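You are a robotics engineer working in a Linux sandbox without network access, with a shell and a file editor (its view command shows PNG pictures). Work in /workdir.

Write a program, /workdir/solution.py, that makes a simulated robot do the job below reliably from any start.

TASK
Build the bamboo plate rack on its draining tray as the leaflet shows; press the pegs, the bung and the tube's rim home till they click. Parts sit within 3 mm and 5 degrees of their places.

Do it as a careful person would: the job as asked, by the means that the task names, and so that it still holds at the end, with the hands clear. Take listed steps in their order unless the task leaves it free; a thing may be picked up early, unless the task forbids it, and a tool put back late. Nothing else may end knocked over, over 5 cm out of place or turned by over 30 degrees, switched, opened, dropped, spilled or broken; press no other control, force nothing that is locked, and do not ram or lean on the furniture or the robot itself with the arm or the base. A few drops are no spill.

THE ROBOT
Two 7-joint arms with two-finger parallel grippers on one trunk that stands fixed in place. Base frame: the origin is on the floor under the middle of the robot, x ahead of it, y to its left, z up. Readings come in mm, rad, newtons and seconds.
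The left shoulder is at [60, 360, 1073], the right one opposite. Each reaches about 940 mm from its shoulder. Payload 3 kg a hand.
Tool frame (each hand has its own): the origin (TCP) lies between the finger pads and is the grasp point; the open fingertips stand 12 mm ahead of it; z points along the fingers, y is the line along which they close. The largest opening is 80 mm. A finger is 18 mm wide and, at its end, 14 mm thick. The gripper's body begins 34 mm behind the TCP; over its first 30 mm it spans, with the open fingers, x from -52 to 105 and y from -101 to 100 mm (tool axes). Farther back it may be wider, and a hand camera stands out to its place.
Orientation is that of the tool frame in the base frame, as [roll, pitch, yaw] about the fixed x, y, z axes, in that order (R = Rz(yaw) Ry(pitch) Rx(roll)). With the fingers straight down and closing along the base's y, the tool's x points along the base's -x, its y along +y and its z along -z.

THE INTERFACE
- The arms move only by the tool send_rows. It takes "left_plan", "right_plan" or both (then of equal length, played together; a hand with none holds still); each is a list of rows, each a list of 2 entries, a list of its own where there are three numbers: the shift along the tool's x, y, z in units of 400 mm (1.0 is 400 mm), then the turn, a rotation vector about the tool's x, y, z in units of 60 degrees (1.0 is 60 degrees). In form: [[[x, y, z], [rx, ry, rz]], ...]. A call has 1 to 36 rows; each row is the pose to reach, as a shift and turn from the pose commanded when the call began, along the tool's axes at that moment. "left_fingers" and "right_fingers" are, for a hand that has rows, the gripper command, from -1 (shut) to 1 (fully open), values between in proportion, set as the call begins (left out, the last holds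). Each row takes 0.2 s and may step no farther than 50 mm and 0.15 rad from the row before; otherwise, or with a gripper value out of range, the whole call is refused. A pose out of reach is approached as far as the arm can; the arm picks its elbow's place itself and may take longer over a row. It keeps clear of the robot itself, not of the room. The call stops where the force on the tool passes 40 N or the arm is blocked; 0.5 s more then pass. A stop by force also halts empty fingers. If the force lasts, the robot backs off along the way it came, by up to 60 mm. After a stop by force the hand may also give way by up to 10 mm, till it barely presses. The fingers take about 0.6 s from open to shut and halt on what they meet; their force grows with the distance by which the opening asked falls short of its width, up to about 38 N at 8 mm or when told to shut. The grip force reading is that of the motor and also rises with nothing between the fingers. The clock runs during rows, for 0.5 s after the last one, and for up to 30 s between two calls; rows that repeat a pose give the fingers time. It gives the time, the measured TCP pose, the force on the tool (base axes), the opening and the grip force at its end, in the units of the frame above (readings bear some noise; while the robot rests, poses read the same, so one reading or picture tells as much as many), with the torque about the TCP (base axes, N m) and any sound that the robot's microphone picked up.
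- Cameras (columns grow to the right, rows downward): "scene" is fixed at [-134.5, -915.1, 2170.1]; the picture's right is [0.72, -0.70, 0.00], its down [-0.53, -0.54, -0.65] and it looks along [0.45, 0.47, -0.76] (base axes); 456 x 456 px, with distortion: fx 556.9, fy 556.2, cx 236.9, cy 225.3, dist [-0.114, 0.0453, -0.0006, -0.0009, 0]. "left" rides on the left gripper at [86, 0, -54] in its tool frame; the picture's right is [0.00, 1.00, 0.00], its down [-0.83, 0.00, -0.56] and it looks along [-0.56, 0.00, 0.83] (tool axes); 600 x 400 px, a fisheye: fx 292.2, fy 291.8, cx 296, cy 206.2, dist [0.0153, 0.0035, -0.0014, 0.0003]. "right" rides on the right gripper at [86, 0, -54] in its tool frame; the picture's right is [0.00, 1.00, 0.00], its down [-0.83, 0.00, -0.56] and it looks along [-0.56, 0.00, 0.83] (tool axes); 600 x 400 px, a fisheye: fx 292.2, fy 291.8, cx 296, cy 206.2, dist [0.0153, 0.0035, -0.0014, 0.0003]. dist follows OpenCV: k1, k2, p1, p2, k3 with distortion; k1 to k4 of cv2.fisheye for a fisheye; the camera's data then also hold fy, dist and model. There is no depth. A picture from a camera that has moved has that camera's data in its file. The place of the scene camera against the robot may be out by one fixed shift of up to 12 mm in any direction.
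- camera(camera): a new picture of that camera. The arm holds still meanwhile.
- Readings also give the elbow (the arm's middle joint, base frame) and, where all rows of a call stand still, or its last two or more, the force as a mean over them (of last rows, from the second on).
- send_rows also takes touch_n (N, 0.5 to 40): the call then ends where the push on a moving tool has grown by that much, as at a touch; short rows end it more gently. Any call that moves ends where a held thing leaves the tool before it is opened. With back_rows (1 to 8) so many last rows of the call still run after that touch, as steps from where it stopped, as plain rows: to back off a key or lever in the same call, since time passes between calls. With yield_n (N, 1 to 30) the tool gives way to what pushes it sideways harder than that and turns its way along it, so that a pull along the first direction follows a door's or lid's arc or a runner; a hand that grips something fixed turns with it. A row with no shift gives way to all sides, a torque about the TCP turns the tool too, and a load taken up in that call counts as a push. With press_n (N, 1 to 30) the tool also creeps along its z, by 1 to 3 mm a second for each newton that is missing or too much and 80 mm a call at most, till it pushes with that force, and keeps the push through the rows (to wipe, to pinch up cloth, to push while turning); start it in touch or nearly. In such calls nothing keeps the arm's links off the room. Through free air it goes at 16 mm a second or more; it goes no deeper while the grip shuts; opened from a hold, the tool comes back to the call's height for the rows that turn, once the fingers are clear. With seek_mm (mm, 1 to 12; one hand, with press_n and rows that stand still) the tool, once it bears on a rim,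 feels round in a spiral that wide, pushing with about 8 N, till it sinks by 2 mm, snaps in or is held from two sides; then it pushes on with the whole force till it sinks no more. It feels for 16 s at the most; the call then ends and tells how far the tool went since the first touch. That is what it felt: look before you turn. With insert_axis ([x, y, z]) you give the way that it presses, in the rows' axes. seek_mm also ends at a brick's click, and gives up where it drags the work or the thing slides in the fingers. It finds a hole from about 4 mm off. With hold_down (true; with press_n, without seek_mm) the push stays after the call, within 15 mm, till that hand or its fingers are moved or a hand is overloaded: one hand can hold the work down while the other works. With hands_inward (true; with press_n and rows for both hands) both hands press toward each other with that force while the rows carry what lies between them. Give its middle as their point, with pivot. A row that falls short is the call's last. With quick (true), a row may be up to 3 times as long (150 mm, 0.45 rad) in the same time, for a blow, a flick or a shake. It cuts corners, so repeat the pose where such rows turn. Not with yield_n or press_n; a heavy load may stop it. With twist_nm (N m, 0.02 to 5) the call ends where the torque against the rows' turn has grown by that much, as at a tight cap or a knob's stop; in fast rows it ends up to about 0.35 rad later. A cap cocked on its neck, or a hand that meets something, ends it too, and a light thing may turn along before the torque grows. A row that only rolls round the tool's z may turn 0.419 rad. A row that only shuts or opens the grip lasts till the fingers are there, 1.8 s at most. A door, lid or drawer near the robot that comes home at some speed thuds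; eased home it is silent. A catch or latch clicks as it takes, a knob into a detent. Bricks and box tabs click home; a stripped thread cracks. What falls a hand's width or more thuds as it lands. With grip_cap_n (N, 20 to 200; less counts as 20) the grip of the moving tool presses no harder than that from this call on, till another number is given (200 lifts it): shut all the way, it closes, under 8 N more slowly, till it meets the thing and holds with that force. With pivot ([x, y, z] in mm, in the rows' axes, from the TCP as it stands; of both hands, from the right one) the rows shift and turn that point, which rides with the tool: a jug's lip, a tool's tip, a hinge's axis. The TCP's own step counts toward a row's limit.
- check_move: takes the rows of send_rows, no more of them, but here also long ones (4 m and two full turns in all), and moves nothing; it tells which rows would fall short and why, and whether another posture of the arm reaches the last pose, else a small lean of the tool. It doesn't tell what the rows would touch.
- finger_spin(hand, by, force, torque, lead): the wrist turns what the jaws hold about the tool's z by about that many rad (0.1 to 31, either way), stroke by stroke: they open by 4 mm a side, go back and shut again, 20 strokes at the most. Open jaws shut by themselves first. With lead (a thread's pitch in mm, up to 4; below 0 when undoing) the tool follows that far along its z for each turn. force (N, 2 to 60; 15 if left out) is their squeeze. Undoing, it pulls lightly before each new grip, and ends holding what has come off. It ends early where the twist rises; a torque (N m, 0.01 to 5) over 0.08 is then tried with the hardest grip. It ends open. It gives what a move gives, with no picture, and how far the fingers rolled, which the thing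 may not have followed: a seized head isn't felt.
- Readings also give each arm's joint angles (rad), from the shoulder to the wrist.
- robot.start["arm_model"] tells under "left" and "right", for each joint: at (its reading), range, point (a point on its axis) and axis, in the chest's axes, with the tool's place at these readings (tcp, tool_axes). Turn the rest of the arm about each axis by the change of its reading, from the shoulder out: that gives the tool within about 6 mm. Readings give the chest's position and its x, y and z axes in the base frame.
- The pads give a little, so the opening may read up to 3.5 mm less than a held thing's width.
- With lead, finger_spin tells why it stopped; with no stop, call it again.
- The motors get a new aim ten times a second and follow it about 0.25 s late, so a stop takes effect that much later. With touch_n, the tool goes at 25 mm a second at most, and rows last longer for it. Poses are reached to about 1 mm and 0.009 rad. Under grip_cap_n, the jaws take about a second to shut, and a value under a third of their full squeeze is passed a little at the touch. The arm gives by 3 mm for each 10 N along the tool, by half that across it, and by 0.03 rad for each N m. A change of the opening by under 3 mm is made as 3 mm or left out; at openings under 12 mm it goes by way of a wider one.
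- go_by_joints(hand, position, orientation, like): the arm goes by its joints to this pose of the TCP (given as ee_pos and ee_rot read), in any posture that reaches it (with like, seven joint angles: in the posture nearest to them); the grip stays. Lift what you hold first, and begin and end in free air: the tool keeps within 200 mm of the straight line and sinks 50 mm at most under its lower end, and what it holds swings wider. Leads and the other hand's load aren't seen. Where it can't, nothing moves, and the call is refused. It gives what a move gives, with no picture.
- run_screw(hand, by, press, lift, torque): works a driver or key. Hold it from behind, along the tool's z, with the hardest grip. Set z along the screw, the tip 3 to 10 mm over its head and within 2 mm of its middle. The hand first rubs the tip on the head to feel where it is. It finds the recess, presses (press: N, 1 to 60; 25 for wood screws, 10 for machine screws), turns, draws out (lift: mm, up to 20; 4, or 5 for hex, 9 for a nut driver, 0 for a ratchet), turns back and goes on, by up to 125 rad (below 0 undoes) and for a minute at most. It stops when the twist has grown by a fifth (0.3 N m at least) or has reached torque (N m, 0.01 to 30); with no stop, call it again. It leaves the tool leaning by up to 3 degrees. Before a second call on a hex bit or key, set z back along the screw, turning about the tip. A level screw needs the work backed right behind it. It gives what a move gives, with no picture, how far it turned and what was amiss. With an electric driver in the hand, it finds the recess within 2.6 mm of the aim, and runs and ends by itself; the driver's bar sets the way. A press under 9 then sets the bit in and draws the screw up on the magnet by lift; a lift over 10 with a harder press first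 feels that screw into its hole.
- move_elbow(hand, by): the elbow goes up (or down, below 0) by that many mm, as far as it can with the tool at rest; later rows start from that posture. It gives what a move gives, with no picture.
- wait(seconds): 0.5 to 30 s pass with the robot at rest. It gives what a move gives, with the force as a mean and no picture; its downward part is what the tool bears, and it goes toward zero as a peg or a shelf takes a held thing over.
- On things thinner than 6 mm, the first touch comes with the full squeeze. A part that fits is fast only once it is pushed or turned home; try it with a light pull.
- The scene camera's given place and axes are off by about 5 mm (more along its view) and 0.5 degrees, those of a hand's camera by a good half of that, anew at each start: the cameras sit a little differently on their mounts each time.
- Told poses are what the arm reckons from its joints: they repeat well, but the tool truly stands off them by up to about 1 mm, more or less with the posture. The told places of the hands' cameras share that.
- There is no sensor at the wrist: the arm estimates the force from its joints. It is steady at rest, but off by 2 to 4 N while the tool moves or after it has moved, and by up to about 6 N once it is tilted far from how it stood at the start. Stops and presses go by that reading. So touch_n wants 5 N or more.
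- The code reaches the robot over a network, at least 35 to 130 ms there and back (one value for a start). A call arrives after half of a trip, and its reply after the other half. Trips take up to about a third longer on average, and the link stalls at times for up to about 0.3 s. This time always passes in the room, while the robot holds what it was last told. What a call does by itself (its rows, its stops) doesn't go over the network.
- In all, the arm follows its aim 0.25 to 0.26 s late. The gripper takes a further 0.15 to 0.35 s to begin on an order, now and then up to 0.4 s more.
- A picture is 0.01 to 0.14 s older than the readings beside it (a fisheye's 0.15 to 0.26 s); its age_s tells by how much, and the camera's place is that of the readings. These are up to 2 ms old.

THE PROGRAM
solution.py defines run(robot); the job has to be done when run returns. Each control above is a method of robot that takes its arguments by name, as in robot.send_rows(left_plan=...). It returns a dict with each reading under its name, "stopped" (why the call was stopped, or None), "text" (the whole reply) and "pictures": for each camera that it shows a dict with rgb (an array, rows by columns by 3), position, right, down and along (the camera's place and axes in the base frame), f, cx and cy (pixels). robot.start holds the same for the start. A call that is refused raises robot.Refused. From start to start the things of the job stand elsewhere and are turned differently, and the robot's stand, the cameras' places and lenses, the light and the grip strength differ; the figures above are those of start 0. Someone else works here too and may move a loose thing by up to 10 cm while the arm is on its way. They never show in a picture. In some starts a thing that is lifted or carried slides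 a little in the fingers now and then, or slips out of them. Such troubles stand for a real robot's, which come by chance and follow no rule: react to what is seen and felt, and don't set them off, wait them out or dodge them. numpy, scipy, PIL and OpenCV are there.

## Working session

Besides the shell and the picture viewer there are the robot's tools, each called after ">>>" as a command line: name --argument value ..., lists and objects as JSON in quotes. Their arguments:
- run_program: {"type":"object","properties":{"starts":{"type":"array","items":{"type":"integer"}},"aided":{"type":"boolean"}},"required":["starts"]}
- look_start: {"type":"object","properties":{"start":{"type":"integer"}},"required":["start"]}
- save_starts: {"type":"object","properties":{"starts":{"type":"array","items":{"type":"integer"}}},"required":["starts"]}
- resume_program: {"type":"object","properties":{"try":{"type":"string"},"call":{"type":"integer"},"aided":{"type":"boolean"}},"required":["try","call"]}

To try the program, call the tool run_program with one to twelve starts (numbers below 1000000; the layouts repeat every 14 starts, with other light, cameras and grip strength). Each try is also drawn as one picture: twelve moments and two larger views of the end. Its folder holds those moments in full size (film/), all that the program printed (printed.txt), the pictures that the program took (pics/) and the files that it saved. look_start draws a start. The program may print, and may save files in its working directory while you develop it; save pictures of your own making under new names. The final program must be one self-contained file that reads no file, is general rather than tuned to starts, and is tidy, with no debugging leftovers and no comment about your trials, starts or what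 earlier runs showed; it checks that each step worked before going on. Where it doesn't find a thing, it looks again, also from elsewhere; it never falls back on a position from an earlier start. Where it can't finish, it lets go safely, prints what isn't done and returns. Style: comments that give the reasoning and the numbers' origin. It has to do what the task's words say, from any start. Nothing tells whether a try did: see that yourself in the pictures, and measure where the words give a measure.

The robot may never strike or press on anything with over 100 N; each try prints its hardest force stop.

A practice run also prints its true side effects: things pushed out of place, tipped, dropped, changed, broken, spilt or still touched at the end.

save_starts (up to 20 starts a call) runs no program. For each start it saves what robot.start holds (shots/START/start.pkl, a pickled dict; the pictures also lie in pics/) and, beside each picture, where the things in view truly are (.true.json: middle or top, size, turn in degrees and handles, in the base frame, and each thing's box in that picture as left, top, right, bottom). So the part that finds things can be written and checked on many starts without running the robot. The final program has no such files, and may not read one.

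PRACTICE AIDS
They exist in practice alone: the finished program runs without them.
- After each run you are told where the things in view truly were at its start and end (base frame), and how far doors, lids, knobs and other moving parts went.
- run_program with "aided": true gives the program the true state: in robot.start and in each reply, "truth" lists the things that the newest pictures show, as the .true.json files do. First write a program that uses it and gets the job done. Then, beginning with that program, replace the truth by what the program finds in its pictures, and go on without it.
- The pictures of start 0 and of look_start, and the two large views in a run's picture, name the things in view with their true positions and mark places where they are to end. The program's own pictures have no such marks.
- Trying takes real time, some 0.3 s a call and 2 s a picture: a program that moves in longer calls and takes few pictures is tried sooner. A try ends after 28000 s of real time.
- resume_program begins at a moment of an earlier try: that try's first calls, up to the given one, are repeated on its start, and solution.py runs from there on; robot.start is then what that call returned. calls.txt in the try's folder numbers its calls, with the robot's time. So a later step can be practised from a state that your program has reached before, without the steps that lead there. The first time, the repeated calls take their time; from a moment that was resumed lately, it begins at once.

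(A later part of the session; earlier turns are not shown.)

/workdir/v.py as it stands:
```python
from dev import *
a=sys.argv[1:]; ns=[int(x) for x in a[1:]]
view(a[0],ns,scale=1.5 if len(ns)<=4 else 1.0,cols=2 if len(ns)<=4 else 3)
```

View /workdir/runs/062_start169/film.png

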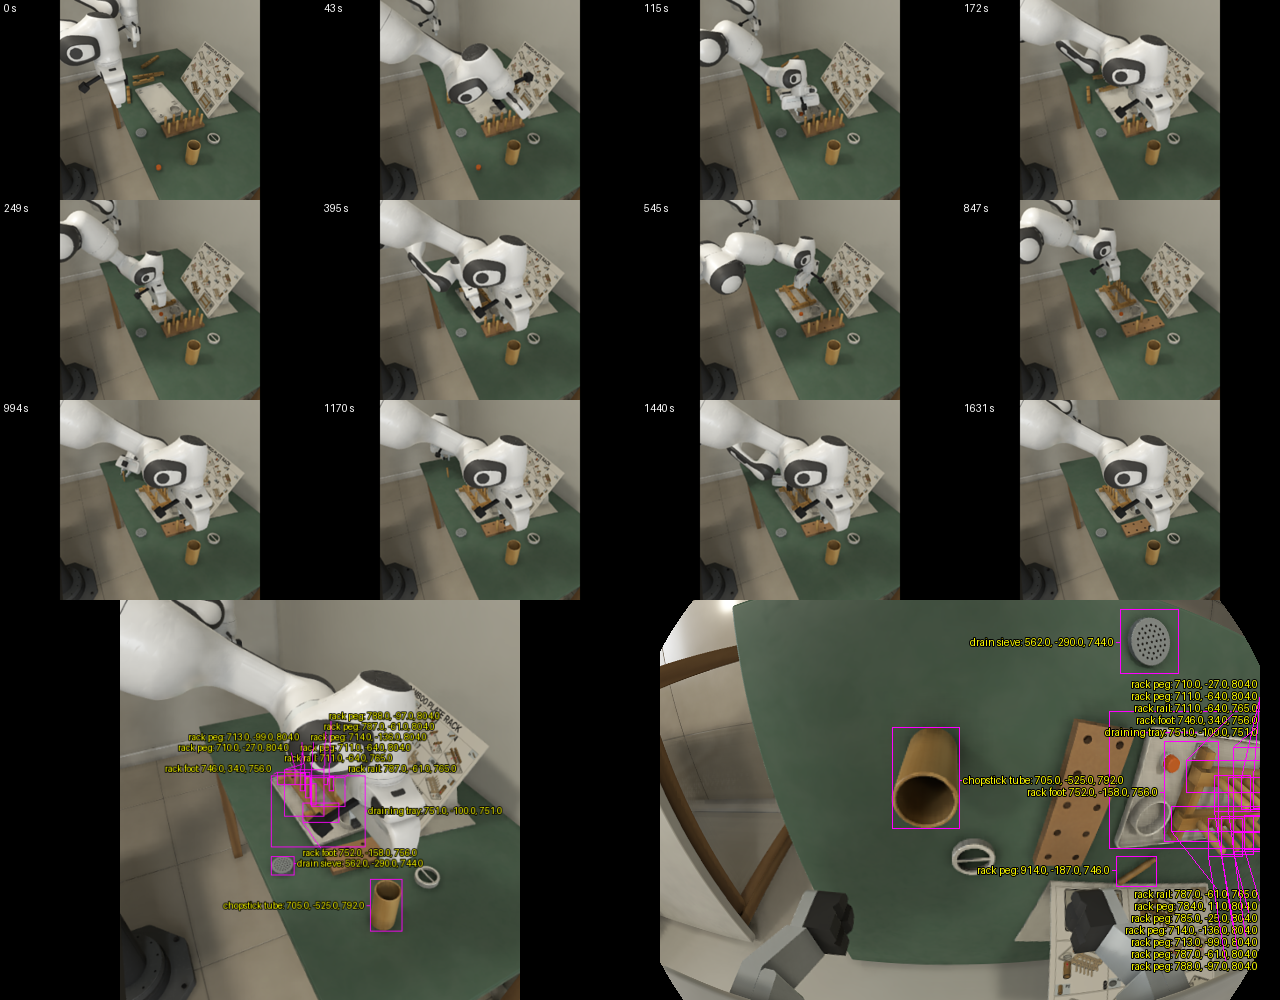

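```bash
cd /workdir; cat src/e_plan.py
```

```text
# ----------------------------------------------------------------------------
# Planning: which hand takes a part, and how, so that it can also put it down.
# ----------------------------------------------------------------------------

# width: across the jaws; play: how much wider they open on the way in and out; tip: of the fingers above the part's
# underside; period: the turn after which it fits its seat again; entry: how far it sinks into the seat before release;
# within: a height over that place that it gets under only inside the seat, past any bevel or step at the edge.
Grip = namedtuple("Grip", "width play tip period entry within")
GRIPS = {
    "foot": Grip(20.0, 18.0, 8.0, 180, BRACKET_TOP - TRAY_FLOOR, 2.3),
    "rail": Grip(22.0, 20.0, 6.0, 180, FOOT_HEIGHT - FOOT_NOTCH_FLOOR + RAIL_NOTCH, 4.5),
    "peg": Grip(13.0, 8.0, 50.0, 15, TENON, 8.4),
    "bung": Grip(21.0, 17.0, 9.5, 15, BUNG_STEM, 4.5),
    "sieve": Grip(53.6, 14.4, 4.0, 15, 3.0, 1.8),
    "tube": Grip(54.0, 18.0, 80.0, 15, SOCKET_TOP - TRAY_FLOOR - SIEVE_HEIGHT, 4.5),
    "rim": Grip(59.6, 14.4, 2.0, 180, RIM_SKIRT, 5.0),
}
# The fingers don't fit into the socket beside the sieve, so it sinks the rest of the way by itself.
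SIEVE_FALL = SOCKET_TOP - TRAY_FLOOR - GRIPS["sieve"].entry
TILTS = (0.0, 20.0, 27.0, 34.0, 40.0, 45.0, 50.0)
MOST_TILT = 53.0  # beyond it the hand's body meets the table
LOOK_HEIGHT = 45.0  # of the tool above a grasp, for the picture before it
DETOUR = 2.0  # the cost of putting a part down on the way and taking it anew

# hold: the tool in the part's frame; pick and put: the part's pose in the jaws, from how it lay and from its goal.
Plan = namedtuple("Plan", "cost arm hold width pick goal put")
NO_PLAN = Plan(np.inf, *[None] * 6)


def cheapest(plans):
    return min([NO_PLAN, *plans], key=lambda plan: plan.cost)


def shortfall(value, least, wish):
    """0 at the wish and above, 1 at the least that will do, endless below it."""
    return np.where(value < least, np.inf, np.maximum((wish - value) / (wish - least), 0) ** 2)


def hand_for(kind, width=None):
    """The room that the hand takes up as it opens and closes on a part."""
    return hand_points(width or GRIPS[kind].width, GRIPS[kind].play)


def rate_hand(tools, hand, scene):
    """How tight the room is for the hand's points at each of these poses."""
    world, is_tip = apply_all(tools, hand), hand[:, 2] > -10
    tips, body = world[:, is_tip], world[:, ~is_tip]
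    # The fingertips have to work close over the table and the rack. Heights are known to 1 mm, places only to 3.
    rack = [thing for thing in scene if thing.lineage()[-1].kind == "tray" and thing.kind != "peg"]
    under = np.minimum(clearance(tips, 0, rack, 1.0), tips[..., 2].min(axis=1) - TABLE_Z)
    beside = clearance(tips + 3 * UP, 0, rack, 4.5)
    room = np.min([clearance(tips, 0, [thing for thing in scene if thing not in rack], 12.0),
                   clearance(body, 2, scene, 12.0), body[..., 2].min(axis=1) - TABLE_Z], axis=0)
    able = (under >= 0.5) & (-tools[:, 2, 2] >= np.cos(np.radians(MOST_TILT)))
    return np.where(able, shortfall(room, 2.5, 12) + 3 * shortfall(beside, 0.5, 4.5), np.inf)


def rate(arm, tools, hand, scene):
    """How awkward each tool pose is for the arm, among these things."""
    shape, tools = tools.shape[:-2], tools.reshape(-1, 4, 4)
    cost = np.zeros(len(tools))
    for poses in (raised(tools, LOOK_HEIGHT), tools):
        reach, bend, roll, balls = arm.posture(poses)
        cost = np.maximum(cost, shortfall(reach, 4, 30) + shortfall(bend, 5, 35) + shortfall(roll, 22, 45))
    marks = np.array([(0, -25, 0), (0, 25, 0), (0, 0, -40)])
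    for failed in arm.failures:  # what did not work once is better tried some other way
        apart = np.linalg.norm(apply_all(tools - failed, marks), axis=-1).max(axis=1)
        cost += np.exp(-(apart / 25) ** 2)
    able = np.isfinite(cost)
    cost[able] += (rate_hand(tools[able], hand, scene)
                   + shortfall(clearance(balls[able], WRIST_RADIUS, scene, 12.0), 2.5, 12))
    return cost.reshape(shape)


def rate_own_room(kind, holds, wish):
    """How near the hand's body comes to the part that it holds."""
    points = hand_points(GRIPS[kind].width)
    return shortfall(clearance(apply_all(holds, points[points[:, 2] < -30]), 0, [Thing(kind, np.eye(4))]), 3, wish)


def resting_places(kind, posture, yaws, scene, table):
    """Free places on the table for a part in this posture, and how cramped or near the edge each is."""
    spots = itertools.product(range(540, 861, 40), range(-560, 561, 40), yaws)
    places = np.array([pose_of((x, y, 0), yaw) for x, y, yaw in spots]) @ posture
    points = SHAPES[kind].points
    points = apply_all(places, points[::len(points) // 40])
    costs = (shortfall(clearance(points, 0, scene, 130.0), 22, 130)
             + shortfall(inside(table, points).min(axis=1), 20, 130))
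    return places[np.isfinite(costs)], costs[np.isfinite(costs)]


# -- upright parts ------------------------------------------------------------


def tip_depth(tilt):
    """How far the fingers' lowest corner (12 mm ahead, 9 mm aside) lies under the TCP."""
    return 12 * np.cos(np.radians(tilt)) + 9 * np.abs(np.sin(np.radians(tilt)))


@functools.cache
def holds_of(kind):
    """Tool poses in the part's frame (by yaw, then all the rest), and how much less good each is."""
    offsets = np.arange(-90, 91, 15) if kind == "rail" else (-62, -15, 0, 15, 62) if kind == "foot" else [0]
    # With the camera lowered the seat is seen poorly; but a peg wedged in among others may leave no choice.
    choices = list(itertools.product(TILTS + (-20.0,) * (kind == "peg"), offsets))
    holds = np.array([tool_pose((offset, 0, GRIPS[kind].tip + tip_depth(tilt)), 0, tilt) for tilt, offset in choices])
    costs = np.array([0.3 * (tilt / 45) ** 2 + 0.5 * (offset / 90) ** 2 + 1.5 * (tilt < 0) for tilt, offset in choices])
    turns = np.array([pose_of(yaw=yaw) for yaw in range(0, 360, 180 if kind in BARS else 15)])
    return turns[:, None] @ holds, costs + rate_own_room(kind, holds, 6)


def rolls_of(kind):
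    """A bar at the end of the reach may be taken or set down leaning: 12 degrees gain 40 mm.

    So leaning, a foot has 0.9 mm to spare between its brackets, a rail only 0.4 in its notches.
    """
    angles = (0, -6, 6, -12, 12) if kind in BARS else (0,)
    rolls = [pose_of((0, 0, 3 + 10 * abs(np.sin(np.radians(angle)))), roll=angle) @ pose_of((0, 0, -3))
             for angle in angles]
    return np.array(rolls), (np.array(angles) / (7 if kind == "rail" else 10)) ** 2


def rate_holds(arm, kind, pose, holds, scene):
    """The cost of each hold on a part at this pose, and the best roll for it."""
    rolls, costs = rolls_of(kind)
    rated = rate(arm, pose @ rolls[:, None, None] @ holds, hand_for(kind), scene)
    rated += costs[:, None, None]
    return rated.min(axis=0), rolls[rated.argmin(axis=0)]


def rate_picks(arms, kind, pose, scene):
    """For each arm and hold, the cost of taking a part from this pose, and the roll to take it with."""
    holds, costs = holds_of(kind)
    rated = {arm: rate_holds(arm, kind, pose, holds, scene) for arm in arms}
    return {arm: (picks + costs, rolls) for arm, (picks, rolls) in rated.items()}


def release_pose(goal):
    return raised(goal.pose, SIEVE_FALL * (goal.kind == "sieve" and goal.parent is not None))


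def rate_puts(arms, goal, scene):
    """The same for setting a part down."""
    return {arm: rate_holds(arm, goal.kind, release_pose(goal), holds_of(goal.kind)[0], scene) for arm in arms}


def least_of(rated):
    return min(costs.min() for costs, _ in rated.values())


def combine(part, picks, goal, puts):
    """The best plan from these costs. The part may arrive turned by any multiple of its period."""
    holds, grip, plans = holds_of(part.kind)[0], GRIPS[part.kind], []
    for arm, turn in itertools.product(picks, range(0, 360, grip.period)):
        put_costs, put_rolls = (np.roll(values, -turn * len(holds) // 360, axis=0) for values in puts[arm])
        spin = pose_of(yaw=turn)
        total = picks[arm][0] + put_costs + abs(wrapped(yaw_of(goal.pose @ spin) - yaw_of(part.pose))) / 5000
        best = np.unravel_index(total.argmin(), total.shape)
        turned_goal = Thing(part.kind, goal.pose @ spin, parent=goal.parent)
        plans.append(Plan(total[best], arm, holds[best], grip.width, picks[arm][1][best],
                          turned_goal, inverse(spin) @ put_rolls[best] @ spin))
    return cheapest(plans)


def plan_move(arms, part, seat, puts, scene, table):
    """How to take an upright part, and where to: its seat, or a resting place if no one hold serves both ends."""
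    kind, picks = part.kind, rate_picks(arms, part.kind, part.pose, scene)
    best = combine(part, picks, seat, puts)
    least = DETOUR + least_of(picks) + least_of(puts)
    if kind == "peg" or best.cost <= least:  # a peg does not stand safely by itself
        return best
    yaws = range(0, 180, 30) if kind in BARS else range(0, 180, 60) if kind == "rim" else (0,)
    places, _ = resting_places(kind, raised(np.eye(4), TABLE_Z), yaws, scene, table)
    # Both arms reach best in the middle of the table's near side.
    for pose in sorted(places, key=lambda pose: np.hypot(pose[0, 3] - 500, pose[1, 3]))[:60]:
        rest = Thing(kind, pose)
        first = combine(part, picks, rest, rate_puts(arms, rest, scene))
        if first.cost + DETOUR < best.cost:
            second = combine(rest, rate_picks(arms, kind, pose, scene), seat, puts)
            best = cheapest([best, first._replace(cost=first.cost + DETOUR + second.cost)])
        if best.cost < least + 0.5:
            break
    return best


# -- fallen parts -------------------------------------------------------------
# Near the table the hand can tilt by some 45 degrees either way about the line that the jaws close along,
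# but hardly at all about any other. So a part is righted by quarter turns about that line.

PAD = np.array(list(itertools.product(range(-9, 10, 2), [0], range(-12, 13, 2))), float)
INNER_PAD = PAD[(np.abs(PAD) <= (7, 0, 10)).all(axis=1)]  # 2 mm inside its edges


def turns_to_go(kind, pose):
    """How many quarter turns a part is from upright; a bar on its side or back has to go by way of its end."""
    along, _, up = pose[2, :3]
    half_way = abs(along) > 0.7 if kind in BARS else up > -0.7
    return 0 if up > 0.7 else 1 if half_way else 2


def laid(kind, closing):
    """The part's pose with its middle at the origin, its axis along x, and this direction in it along y."""
    pose, axis = np.eye(4), AXES[kind]
    closing = unit(closing - axis * (closing @ axis))
    pose[:3, :3] = axis, closing, np.cross(axis, closing)
    return pose @ pose_of(-SHAPES[kind].middle)


def closings_of(part):
    """The directions in a part that the jaws could close along, as it lies."""
    up = part.pose[2, :3]
    if part.kind in BARS:
        return [direction for direction in np.vstack([np.eye(3)[1:], -np.eye(3)[1:]]) if abs(direction @ up) < 0.75]
    # A lying one may be taken with the hand rolled by up to 35 degrees about it, which gains reach.
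    angles = np.arctan2(up[1], up[0]) + np.radians(np.add.outer((0, 180), (0, 30, 55, 70, 90, 110, 125, 150))).ravel()
    return [direction for direction in np.c_[np.cos(angles), np.sin(angles), 0 * angles] if abs(direction @ up) < 0.6]


def rate_contact(kind, holds, width, pad):
    """How poorly these points of the pads hold a part, so far apart: a long patch in their middle does best."""
    touch = np.all([distance_to(Thing(kind, np.eye(4)), apply_all(holds, pad + (0, side * width / 2, 0))) < 0.01
                    for side in (-1, 1)], axis=0)
    shares = touch / np.maximum(touch.sum(axis=1, keepdims=True), 1)
    centres = shares @ pad
    length = np.sqrt(12 * np.maximum(shares @ np.sum(pad ** 2, axis=1) - np.sum(centres ** 2, axis=1), 0))
    return shortfall(length, 5, 18) + 0.5 * np.sum(centres ** 2, axis=1) / 10 ** 2


def pinches(kind, closing, width, pose):
    """The holds along this closing direction that clear the table at this pose, and how poorly each holds."""
    frame, half = laid(kind, closing), np.ptp(SHAPES[kind].points @ AXES[kind]) / 2
    step = max(3, half / 6)
    spots = itertools.product(np.arange(-6, 7) * step, [0], range(-15, 16, 3))
    spots = np.array([pose_of(spot) for spot in spots])
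    holds = inverse(frame) @ spots[:, None] @ np.array([tool_pose((0, 0, 0), 0, tilt) for tilt in range(0, 360, 5)])
    holds = holds[-(pose @ holds)[..., 2, 2] > np.cos(np.radians(MOST_TILT))]
    costs = rate_contact(kind, holds, width - 0.2, INNER_PAD)
    if kind == "peg":  # if need be it is nipped by the very fingertips, which have to get down to its axis
        costs = np.minimum(costs, 4 + rate_contact(kind, holds, width - 0.2, PAD))
    costs += 0.5 * ((frame @ holds)[:, 0, 3] / 90) ** 2  # best of all near the part's middle
    holds, costs = holds[np.isfinite(costs)], costs[np.isfinite(costs)]
    costs += 2 * rate_own_room(kind, holds, 18)  # the hand must not brush a bar that stands on its end
    able = np.isfinite(costs + rate_hand(pose @ holds, hand_for(kind, width), []))
    return holds[able], costs[able]


def postures_of(kind, closing):
    """Each way to set a part down over the origin with this direction level: its pose, its lean, and the cost."""
    shape = SHAPES[kind]
    for quarter in range(4):
        pose = rested(kind, pose_of(pitch=90 * quarter) @ laid(kind, closing))
        # A small, low part rights itself from a lean; the bung, which tips soonest, from 24 degrees.
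        # The sieve on its edge does so from 9, and only leaning does it keep the hand's camera off the table.
        squat = kind not in BARS + ("peg",) and np.ptp(apply(pose, shape.points)[:, 2]) < 25
        for lean in (0, -6, 6, -12, 12) if squat else (0, -5, 5) if kind == "sieve" else (0,):
            leaning = rested(kind, turned(pose, pose_of(pitch=lean), (0, 0, TABLE_Z)))
            yield pose, inverse(pose) @ leaning, 2 * DETOUR * (1 + turns_to_go(kind, pose)) + abs(lean) / 20


def turns_of(part):
    """Each way to close the jaws on a part: width, the lean they give it, holds, and the postures to leave it in.

    With each posture come its lean and the cost of each hold, as far as the table alone decides that.
    """
    kind = part.kind
    for closing in closings_of(part):
        width = np.ptp(part.shape.points @ closing) if kind in BARS else GRIPS[kind].width
        direction = part.pose[:3, :3] @ closing
        # The jaws may close level on a bar that leans sideways; they turn it as they do.
        slope = np.arcsin(direction[2])
        for angle in (0, slope) if kind in BARS and abs(slope) > 0.05 else (0,):
            pose = turned(part.pose, from_twist(np.r_[0, 0, 0, angle * unit(np.cross(UP, direction))]), part.middle)
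            holds, costs = pinches(kind, closing, width, pose)
            if len(holds):
                yield width, inverse(part.pose) @ pose, holds, [
                    (posture, lean, costs + abs(angle) + abs(slope) + cost
                     + rate_hand(posture @ lean @ holds, hand_for(kind, width), []))
                    for posture, lean, cost in postures_of(kind, closing)]


def find_rest(arms, plan, part, scene, table):
    """Complete a plan, whose goal is as yet a posture over the origin, with a roomy place near by."""
    kind, hand = part.kind, hand_for(part.kind, plan.width)
    places, costs = resting_places(kind, plan.goal.pose, range(0, 360, 30), scene, table)
    costs += np.linalg.norm(places[:, :2, 3] - part.middle[:2], axis=1) / 600
    costs += rate(plan.arm, places @ plan.put @ plan.hold, hand, scene)
    for failed in plan.arm.failures:  # something unseen may stand there
        costs += 2 * np.exp(-(np.linalg.norm(places[:, :2, 3] - failed[:2, 3], axis=1) / 120) ** 2)
    if not np.isfinite(costs).any():
        return NO_PLAN
    best = np.argsort(costs)[:300]
    places, costs, to_go = places[best], costs[best], turns_to_go(kind, plan.goal.pose)
    if to_go:  # a hand has to be able to turn it further from there
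        onward = [holds[rated.argmin()] for _, _, holds, endings in turns_of(plan.goal) for posture, _, rated in endings
                  if turns_to_go(kind, posture) < to_go and np.isfinite(rated).any()]
        retakes = [rate(arm, places @ hold, hand, scene) for arm in arms for hold in onward]
        costs += np.min(retakes, axis=0) if retakes else np.inf
    return plan._replace(cost=plan.cost + costs.min(), goal=Thing(kind, places[costs.argmin()]))


def plan_turn(arms, part, scene, table):
    """Take a part however it lies, and set it down in the open, a quarter turn nearer to upright if that can be."""
    # Beside a wall, one finger may come down right against the part, and push it off as the jaws close.
    # It passes 2 mm clear; only a peg, being round, rolls out from under a finger that overlaps it by 1 mm.
    plans, aside = {}, GRIPS[part.kind].play / 2 + (1 if part.kind == "peg" else -2)
    for (width, lean_by, holds, endings), arm, side in itertools.product(turns_of(part), arms, (0, -1, 1)):
        pose = part.pose @ lean_by
        pose = shifted(pose, side * aside * unit((pose @ holds[0])[:3, 1] * [1, 1, 0]))
        picks = rate(arm, pose @ holds, hand_for(part.kind, width), scene) + 2 * abs(side)
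        for posture, lean, costs in endings:
            best = (picks + costs).argmin()
            plan = Plan(picks[best] + costs[best], arm, holds[best], width, inverse(part.pose) @ pose,
                        Thing(part.kind, posture), lean)
            key = arm, turns_to_go(part.kind, posture)
            plans[key] = cheapest([plans.get(key, NO_PLAN), plan])
    best = NO_PLAN
    for plan in sorted(plans.values(), key=lambda plan: plan.cost):
        if plan.cost < best.cost:
            best = cheapest([best, find_rest(arms, plan, part, scene, table)])
    return best


def plan_aside(arms, part, scene, table):
    """Where to set down a part that is already in the hand."""
    arm, hold = part.parent, inverse(part.local)
    closing = np.round(hold[:3, 1]) if part.kind in BARS else hold[:3, 1]
    plans = [Plan(cost, arm, hold, arm.gap, None, Thing(part.kind, posture), lean)
             for posture, lean, cost in postures_of(part.kind, closing)]
    return cheapest(find_rest(arms, plan, part, scene, table) for plan in plans)


def plan_step(arms, part, seat, scene, table):
    """The next move that brings a part nearer to its seat."""
    scene = [thing for thing in scene if thing is not part]
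    if seat.parent and not turns_to_go(part.kind, part.pose):
        puts = rate_puts(arms, seat, scene)
        plan = plan_move(arms, part, seat, puts, scene, table)
        if plan.arm or np.isinf(least_of(puts)):  # if no hand gets at the seat, no other hold would help
            return plan
    return plan_turn(arms, part, scene, table)


# -- pressing and sliding -----------------------------------------------------


def pressing_on(spot, yaws=range(0, 360, 15), tilts=TILTS):
    """Tool poses with the fingertips bearing on a spot from above, and how much less good each is."""
    choices = np.array(list(itertools.product(yaws, tilts)))
    # A tilted finger bears with its lower edge.
    tools = [tool_pose(spot, yaw, tilt) @ pose_of((9 * (tilt > 0), 0, -12)) for yaw, tilt in choices]
    return np.array(tools), (choices[:, 1] / 45) ** 2


def plan_push(arms, seat, offsets, opening, scene):
    """An arm, and the tool pose at which its fingertips would bear on the top of a part in this seat.

    Of the offsets along the part, the first will be used if it can be.
    """
    best = (np.inf, None, None)
    for (rank, offset), arm in itertools.product(enumerate(offsets), arms):
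        tools, costs = pressing_on(apply(seat.pose, (offset, 0, seat.shape.high[2])))
        costs += 3 * rank + rate(arm, tools, hand_points(opening), scene)
        costs += np.linalg.norm(tools - arm.tool, axis=1) @ [0.05, 0.05, 0.05, 1 / 300]  # from where the hand is
        best = min(best, (costs.min(), arm, tools[costs.argmin()]), key=lambda entry: entry[0])
    return best[1:]


# A way to slide a part: how it lies as it goes, the direction, and the tool poses to start from, with their costs.
Slide = namedtuple("Slide", "pose way tools costs presses")


def drags_of(part):
    """The shut fingertips may press on a part's top and draw it any way."""
    points = part.points
    tops = points[points[:, 2] > points[:, 2].max() - 0.5]
    middle, presses = tops.mean(axis=0), []
    corners = tops[np.unique([(tops @ pose_of(yaw=yaw)[:3, 0]).argmax() for yaw in range(0, 360, 45)])]
    for spot in [middle, *(middle + 0.9 * (corners - middle))]:
        tools, costs = pressing_on(spot)  # the farther from its middle, the more it will swing round
        presses += zip(costs / 3 + np.linalg.norm(spot - middle) / 60, tools)
    costs, tools = map(np.array, zip(*presses))
    return [Slide(part.pose, pose_of(yaw=yaw)[:3, 0], tools, costs, True) for yaw in range(0, 360, 20)]


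def shoves_of(peg):
    """Fingertips only skid along a lying peg. So they push it from behind, or lie flat on it and roll it."""
    # Pushed end on, it may go askew, as the walls of a narrow gap turn it. Across, it may be worked near either end.
    for quarter, askew, along in (*itertools.product((0, 2), range(-21, 22, 7), [0]),
                                  *itertools.product((1, 3), [0], (0, -24, 24))):
        pose, cost = turned(peg.pose, pose_of(yaw=askew), peg.middle), abs(askew) / 10 + abs(along) / 15
        yaws = np.degrees(np.arctan2(pose[1, 2], pose[0, 2])) + 90 * np.arange(quarter, quarter + 4)
        way, spot = pose_of(yaw=yaws[0])[:3, 0], peg.middle + along * pose[:3, 2]
        rear = spot - 6.5 * way if quarter % 2 else apply(pose, (0, 0, PEG_HEIGHT * quarter / 2))
        tools, costs = pressing_on(rear - 19 * way, yaws)
        # They reach 3 mm under its axis, or else stay high enough to pass over the tray's wall.
        yield Slide(pose, way, np.vstack([raised(tools, -3), raised(tools, 2.5)]),
                    np.r_[costs, costs + 1] / 3 + cost, False)
        if quarter % 2:
            tools, costs = pressing_on(spot + 6.5 * UP, yaws, [0])
            yield Slide(pose, way, tools, costs + cost, True)


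def plan_drag(arms, part, scene, table, may_stir):
    """How to slide a part that no hand can take toward where one can: arm, tool pose, stroke, and whether to press.

    If no straight way leads there, it may be stirred: any short stroke can swing it round to where it is free.
    """
    best, is_peg = (np.inf, None, None, None, None), part.kind == "peg"
    holds = [(width, pick @ hold) for width, pick, holds, _ in turns_of(part) for hold in holds]
    if np.ptp(part.points[:, 2]) > 60 or not holds:  # a tall one would only fall over
        return best[1:]
    hand = hand_for(part.kind, max(width for width, _ in holds))
    holds = np.array([holds[index][1] for index in RANDOM.permutation(len(holds))[:300]])
    for slide, length in itertools.product((shoves_of if is_peg else drags_of)(part), (12, 25, 50, 80, 120, 170)):
        shift, points = length * slide.way, apply(slide.pose, part.shape.points)
        on_way = points + np.linspace(2 * UP, shift + 2 * UP, length // 4)[1:, None]
        # It may seem to touch a thing already, but must not go any deeper into it.
        deeper = (clearance(on_way, 0, [thing]).min() < clearance(part.points + 2 * UP, 0, [thing], 0.0) - 1
                  for thing in scene)
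        cost = RANDOM.uniform(40, 60) if may_stir and length == 12 else np.inf
        if inside(table, points + shift).min() >= 0 and not any(deeper):
            takes = [rate(arm, shifted(slide.pose, shift) @ holds, hand, scene) for arm in arms]
            cost = min(cost, length / 60 + np.min(takes))
        # A peg may stray or jam, so it goes by short strokes. It rolls half as far as the fingers go.
        stroke = slide.way * min(2 * length if slide.presses else length + 7, 45) if is_peg else shift
        for arm in arms if cost < best[0] else ():
            rated = cost + slide.costs + rate(arm, slide.tools, hand_points(0), scene + [part] * (not slide.presses))
            tools, rated = slide.tools[np.argsort(rated)[:100]], np.sort(rated)[:100]
            rated += np.maximum(*(rate(arm, shifted(tools, stroke / by), hand_points(0), scene) for by in (1, 2)))
            if rated.min() < best[0]:
                best = rated.min(), arm, tools[rated.argmin()], stroke, slide.presses
    return best[1:]


WALL_WIDTH, WALL_OPENING = 3.0, 16.0


def wall_holds():
    """Pinches of the tray's wall away from brackets, boss and socket, the fingertips 1.5 mm over its floor."""
    x, y = np.array(TRAY_HALF) - WALL_WIDTH / 2
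    spots = [(along, sign * y, 0) for along in (-90, -40, 10) for sign in (-1, 1)] + [(-x, 0, 90), (x, -20, 90)]
    return np.array([tool_pose((x, y, TRAY_FLOOR + 1.5 + tip_depth(tilt)), yaw + turn, tilt)
                     for (x, y, yaw), turn, tilt in itertools.product(spots, (0, 180), (0, 20, 34))])


def reach_cost(arms, pose):
    """How awkward the worst seat would be with the tray at this pose. The hand brings the sieve past the pegs."""
    tray = Thing("tray", pose)
    pegs = [Thing("peg", pose @ rail @ peg) for rail in SEATS["rail"] for peg in SEATS["peg"]]
    return max(least_of(rate_puts(arms, Thing(kind, pose @ seat, parent=tray), [tray] + pegs * (kind == "sieve")))
               for kind in ("bung", "foot", "rail", "sieve") for seat in SEATS[kind])


def plan_pull(arms, tray, origin, scene, table):
    """A short, free slide of the tray that brings all seats into easy reach, if one is needed: arm, hold and shift."""
    best = (reach_cost(arms, tray.pose), None, None, None)
    if best[0] < 1.2:
        return best[1:]
    others, tools = [thing for thing in scene if tray not in thing.lineage()], tray.pose @ wall_holds()
    hand = hand_points(WALL_OPENING)
    starts = {arm: rate(arm, tools, hand, [thing for thing in scene if thing is not tray]) for arm in arms}
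    for length, heading in itertools.product((32, 47, 60, 80), range(135, 226, 15)):
        shift = apply(pose_of(yaw=heading), (length, 0, 0))
        # If it can be helped, the tray stays within 5 cm of where it was found.
        cost = (length / 100) ** 2 + 3 * (np.linalg.norm(tray.middle + shift - origin) > 50)
        on_way = [Thing("tray", shifted(tray.pose, share * shift)) for share in (0.5, 1)]
        if (cost >= best[0] or inside(table, on_way[-1].points).min() < 5
                or any(overlaps(thing, others, depth=-4.0) for thing in on_way)):
            continue
        cost += reach_cost(arms, on_way[-1].pose)
        for arm in arms if cost < best[0] else ():
            rated = cost + np.maximum(starts[arm], rate(arm, shifted(tools, shift), hand, others))
            best = min(best, (rated.min(), arm, wall_holds()[rated.argmin()], shift), key=lambda entry: entry[0])
    return best[1:]
```

```bash
cd /workdir; cat tmp/t_room.py; cat tmp/resume.py; ./py v.py 062_start169 670 2>&1 | tail -3
```

```text
import sys; sys.path.insert(0,'/workdir/tmp')
from t_tail import *
Dry.install.__globals__["MOST_TROUBLES"]=0
class Room(Dry):
    def sort_out(s,*a): return False
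    def pull_tray(s): pass
    def drag(s,part):
        arm,tool,stroke,presses=plan_drag(s.arms,part,s.all_but(part),s.table,False)
        if not arm: s.out.append('nodrag'); return False
        if part.kind=='peg': s.out.append('shove'); raise SystemError
        part.pose=shifted(part.pose,stroke); s.out.append('drag%d'%np.linalg.norm(stroke)); return True
def play(scene,part,seat):
    import dev; job=Room(FakeLink().robot); job.scene=scene; job.tray=scene[0]; job.tray_origin=job.tray.middle; job.table=table; job.out=[]; t=time.time()
    try: job.install(seat,[part]); ok=True
    except (Trouble,SystemError) as e: job.out.append('FAILED %r'%e); ok=False
    return ok,' | '.join(job.out)+' %.0fs'%(time.time()-t)
if __name__=='__main__':
    for a in sys.argv[1:]:
        f,i=a.split(':'); scene,part,seat=unpack(*pickle.load(open('tmp/bad%s.pkl'%f,'rb'))[int(i)])
        print(a,part.kind,part.middle.round(),*play(scene,part,seat),flush=True)


def restore(robot, folder, number):
    """development only: the job's state as it was at a logged picture"""
    start = pickle.load(open("/workdir/shots/0/start.pkl", "rb"))
    robot.start.setdefault("arm_model", start["arm_model"])
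    job = Job(robot)
    shots = [s for s in pickle.load(open(f"/workdir/runs/{folder}/shots.pkl", "rb")) if s["number"] <= number]
    arms = {arm.side: arm for arm in job.arms}
    last = shots[-1]
    job.scene = [Thing(k, pose) for k, pose, _ in last["scene"]]
    for t, (k, pose, par) in zip(job.scene, last["scene"]):
        if par is not None: t.attach(arms[par] if isinstance(par, str) else job.scene[par])
    job.tray = job.scene[0]; job.tray_origin = job.tray.middle
    if "mounts" in last:
        for arm in job.arms: arm.mount.local = last["mounts"][arm.side]
        job.columns = {job.scene[i]: c for i, c in last["columns"].items()}; job.table = last["table"]; job.working = arms.get(last["working"])
    else:
        arm = min(job.arms, key=lambda a: np.linalg.norm(a.tool - last["tool"])); arm.mount.local = last["mount"]; job.working = arm
        job.table = np.float32([[520, -600], [1000, -600], [1000, 600], [520, 600]])[:, None]
    _count[0] = number
    return job
```

View /workdir/tmp/a.png

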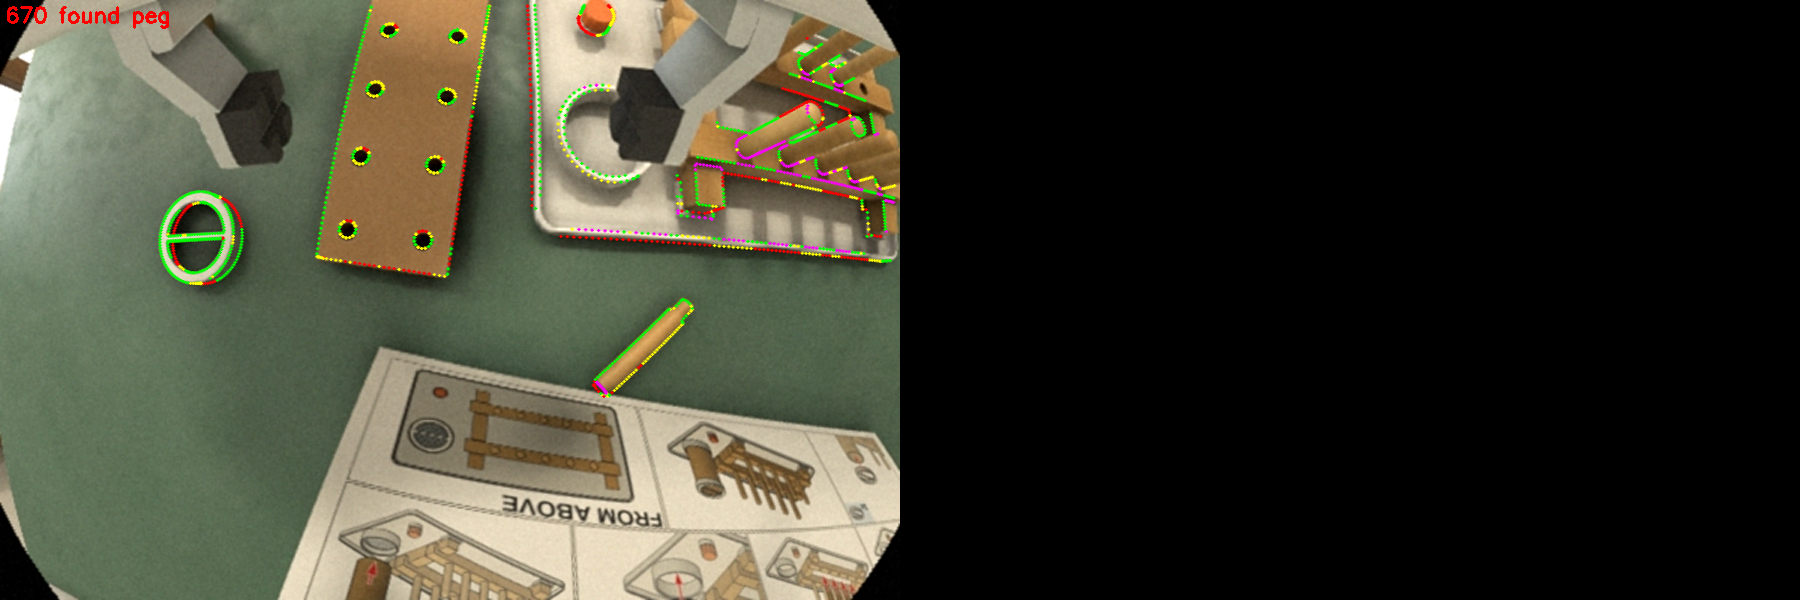

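```bash
cd /workdir; cat tmp/t_tail.py | head -40; grep -n -i -A22 "def find_leaflet" src/*.py | cut -d- -f3- | cut -c1-160; grep -n -i "leaflet" src/a_shapes.py src/b_vision.py; sed -n 459,463p runs/062_start169/log.txt | cut -c1-250
```

```text
"""moved and fallen parts: does the planner get them to their seats?   seed N mode kinds layouts..."""
import sys; sys.path.insert(0,'/workdir/tmp')
from t_dry import *
def moved(rng,job,part,seat):
    others=[t for t in job.all_but(part) if t.kind!='leaflet']; leaf=[t for t in job.scene if t.kind=='leaflet']
    for _ in range(100):
        t=Thing(part.kind,shifted(part.pose,pose_of(yaw=rng.uniform(0,360))[:3,0]*rng.uniform(50,100)))
        if not overlaps(t,others,-2) and inside(job.table,t.points).min()>0 and clearance(t.points,0,leaf)>-10: return t.pose
def fallen(rng,job,part,seat):
    others=job.all_but(part)
    for _ in range(200):
        at=part.middle+rng.random()*(seat.middle-part.middle)+rng.normal(size=3)*(45 if part.kind in('tube','peg','bung') else 20)
        k=part.kind
        turn=(pose_of(roll=rng.choice([0,90,180],p=[.65,.3,.05])) if k in BARS else pose_of(pitch=90) if k=='peg' else
              pose_of(pitch=rng.choice([0,90],p=[.3,.7])) if k=='tube' else pose_of(pitch=rng.choice([0,90,180],p=[.3,.4,.3])) if k=='bung' else
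              pose_of(pitch=rng.choice([0,180],p=[.8,.2])) if k=='rim' else np.eye(4))
        pose=pose_of(at,rng.uniform(0,360))@turn@pose_of(-part.shape.middle)
        for floor in (0,TRAY_FLOOR,HOLDER_HEIGHT):
            t=Thing(k,rested(k,pose,TABLE_Z+floor+0.01))
            pts=np.vstack([t.points,t.middle+0.5*(t.points-t.middle),t.middle])
            if clearance(pts,0,others)>-0.1 and inside(job.table,t.middle)>10 and (not floor or any(inside(footprint(o),t.middle)>3 for o in others if o.kind==('tray' if floor<5 else 'holder'))): return t.pose
def recover(arms,part,seat,scene,table):
    steps=[]
    for _ in range(8):
        plan=plan_step(arms,part,seat,scene,table)
        if plan.arm and plan.goal.parent: return True,steps
        if plan.arm: part.pose=plan.goal.pose; steps.append(round(float(plan.cost),1)); continue
        arm,tool,stroke,presses=plan_drag(arms,part,[t for t in scene if t is not part],table,False)
        if not arm: return False,steps+['NONE']
        if part.kind=='peg': return True,steps+['shove']
        part.pose=shifted(part.pose,stroke); steps.append('drag%d'%np.linalg.norm(stroke))
    return False,steps
def pack(scene,part,seat): return [(t.kind,t.pose,scene.index(t.parent) if t.parent else None) for t in scene],scene.index(part),seat.pose,scene.index(seat.parent)
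def unpack(things,i,sp,j):
    scene=[Thing(k,p) for k,p,_ in things]
    for t,(_,_,par) in zip(scene,things):
        if par is not None: t.attach(scene[par])
    return scene,scene[i],Thing(scene[i].kind,sp,parent=scene[j])
class Tail(Dry):
    def install(s,seat,parts):
src/c_search.py:100:def find_leaflet(pictures):
    """The leaflet stands behind the work: a long white edge with green in front of it."""
    area = ((820.0, 1180.0), AREA[1])
    band = flat_grid(5, 225)
    ends = np.vstack([flat_grid(5, 8) + [8, sign * 240] for sign in (-1, 1)] * 12)
    view = top_view(pictures, "white", 6, area)
    places = best_places(view, band + [14, 0], np.vstack([band - [8, 0], ends]), np.arange(-30, 31, 2), area, 1)
    score, x, y, yaw = places[0]
    return Thing("leaflet", pose_of((x, y, TABLE_Z), yaw)) if score > 0.35 else None


# For each kind: its colour, the height of the cut that is matched, and the angle after which that cut repeats.
SEARCH = {"tray": ("grey", 11.0, 180), "tube": ("wood", 100.0, 0), "holder": ("wood", 13.0, 180),
          "rail": ("wood", 19.0, 180), "foot": ("wood", 14.0, 180), "bung": ("orange", 16.0, 0),
          "rim": ("white", 10.5, 180), "sieve": ("grey", 7.0, 0)}


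def nearest_pictures(pictures, thing, count=3):
    showing = [picture for picture in pictures for pixel in [picture.project(thing.middle)]
               if picture.shows(pixel, margin=10) and sample(colour_masks(picture)["seen"], [[pixel]]) > 0.99]
    return sorted(showing, key=lambda picture: np.linalg.norm(picture.eye - thing.middle))[:count]


src/a_shapes.py:1:"""Builds the bamboo plate rack on its draining tray, in the order of the leaflet.
src/a_shapes.py:195:# Where the leaflet puts the parts: pegs on their rail, the rim on the tube, all others on the tray.
src/a_shapes.py:226:def leaflet_shape():
src/a_shapes.py:233:    "leaflet": leaflet_shape(),
drag peg (right [158.54  20.     0.  ] [ 864.2  -163.62  763.27] [17.68 -6.95 -0.  ] False)
   #264 t616.7 send r n13 {'fingers': -1.0} p[ 864.1 -163.9  788.5] F[-1.4 -0.6  0. ] q3=0.21 gap0.0 
   #265 t621.3 send r n20 {'touch_n': 6} p[ 864.1 -163.8  764.6] F[-2.2  0.   0.6] q3=0.20 gap0.0 
   #266 t622.1 send r n1 {'touch_n': 6} p[ 864.1 -163.9  763.7] F[-1.6  0.2  0.7] q3=0.20 gap0.0 
   #267 t623.9 send r n6 {'touch_n': 10} p[ 881.6 -170.8  763.3] F[-2.6  0.  -0.7] q3=0.22 gap0.0 
```

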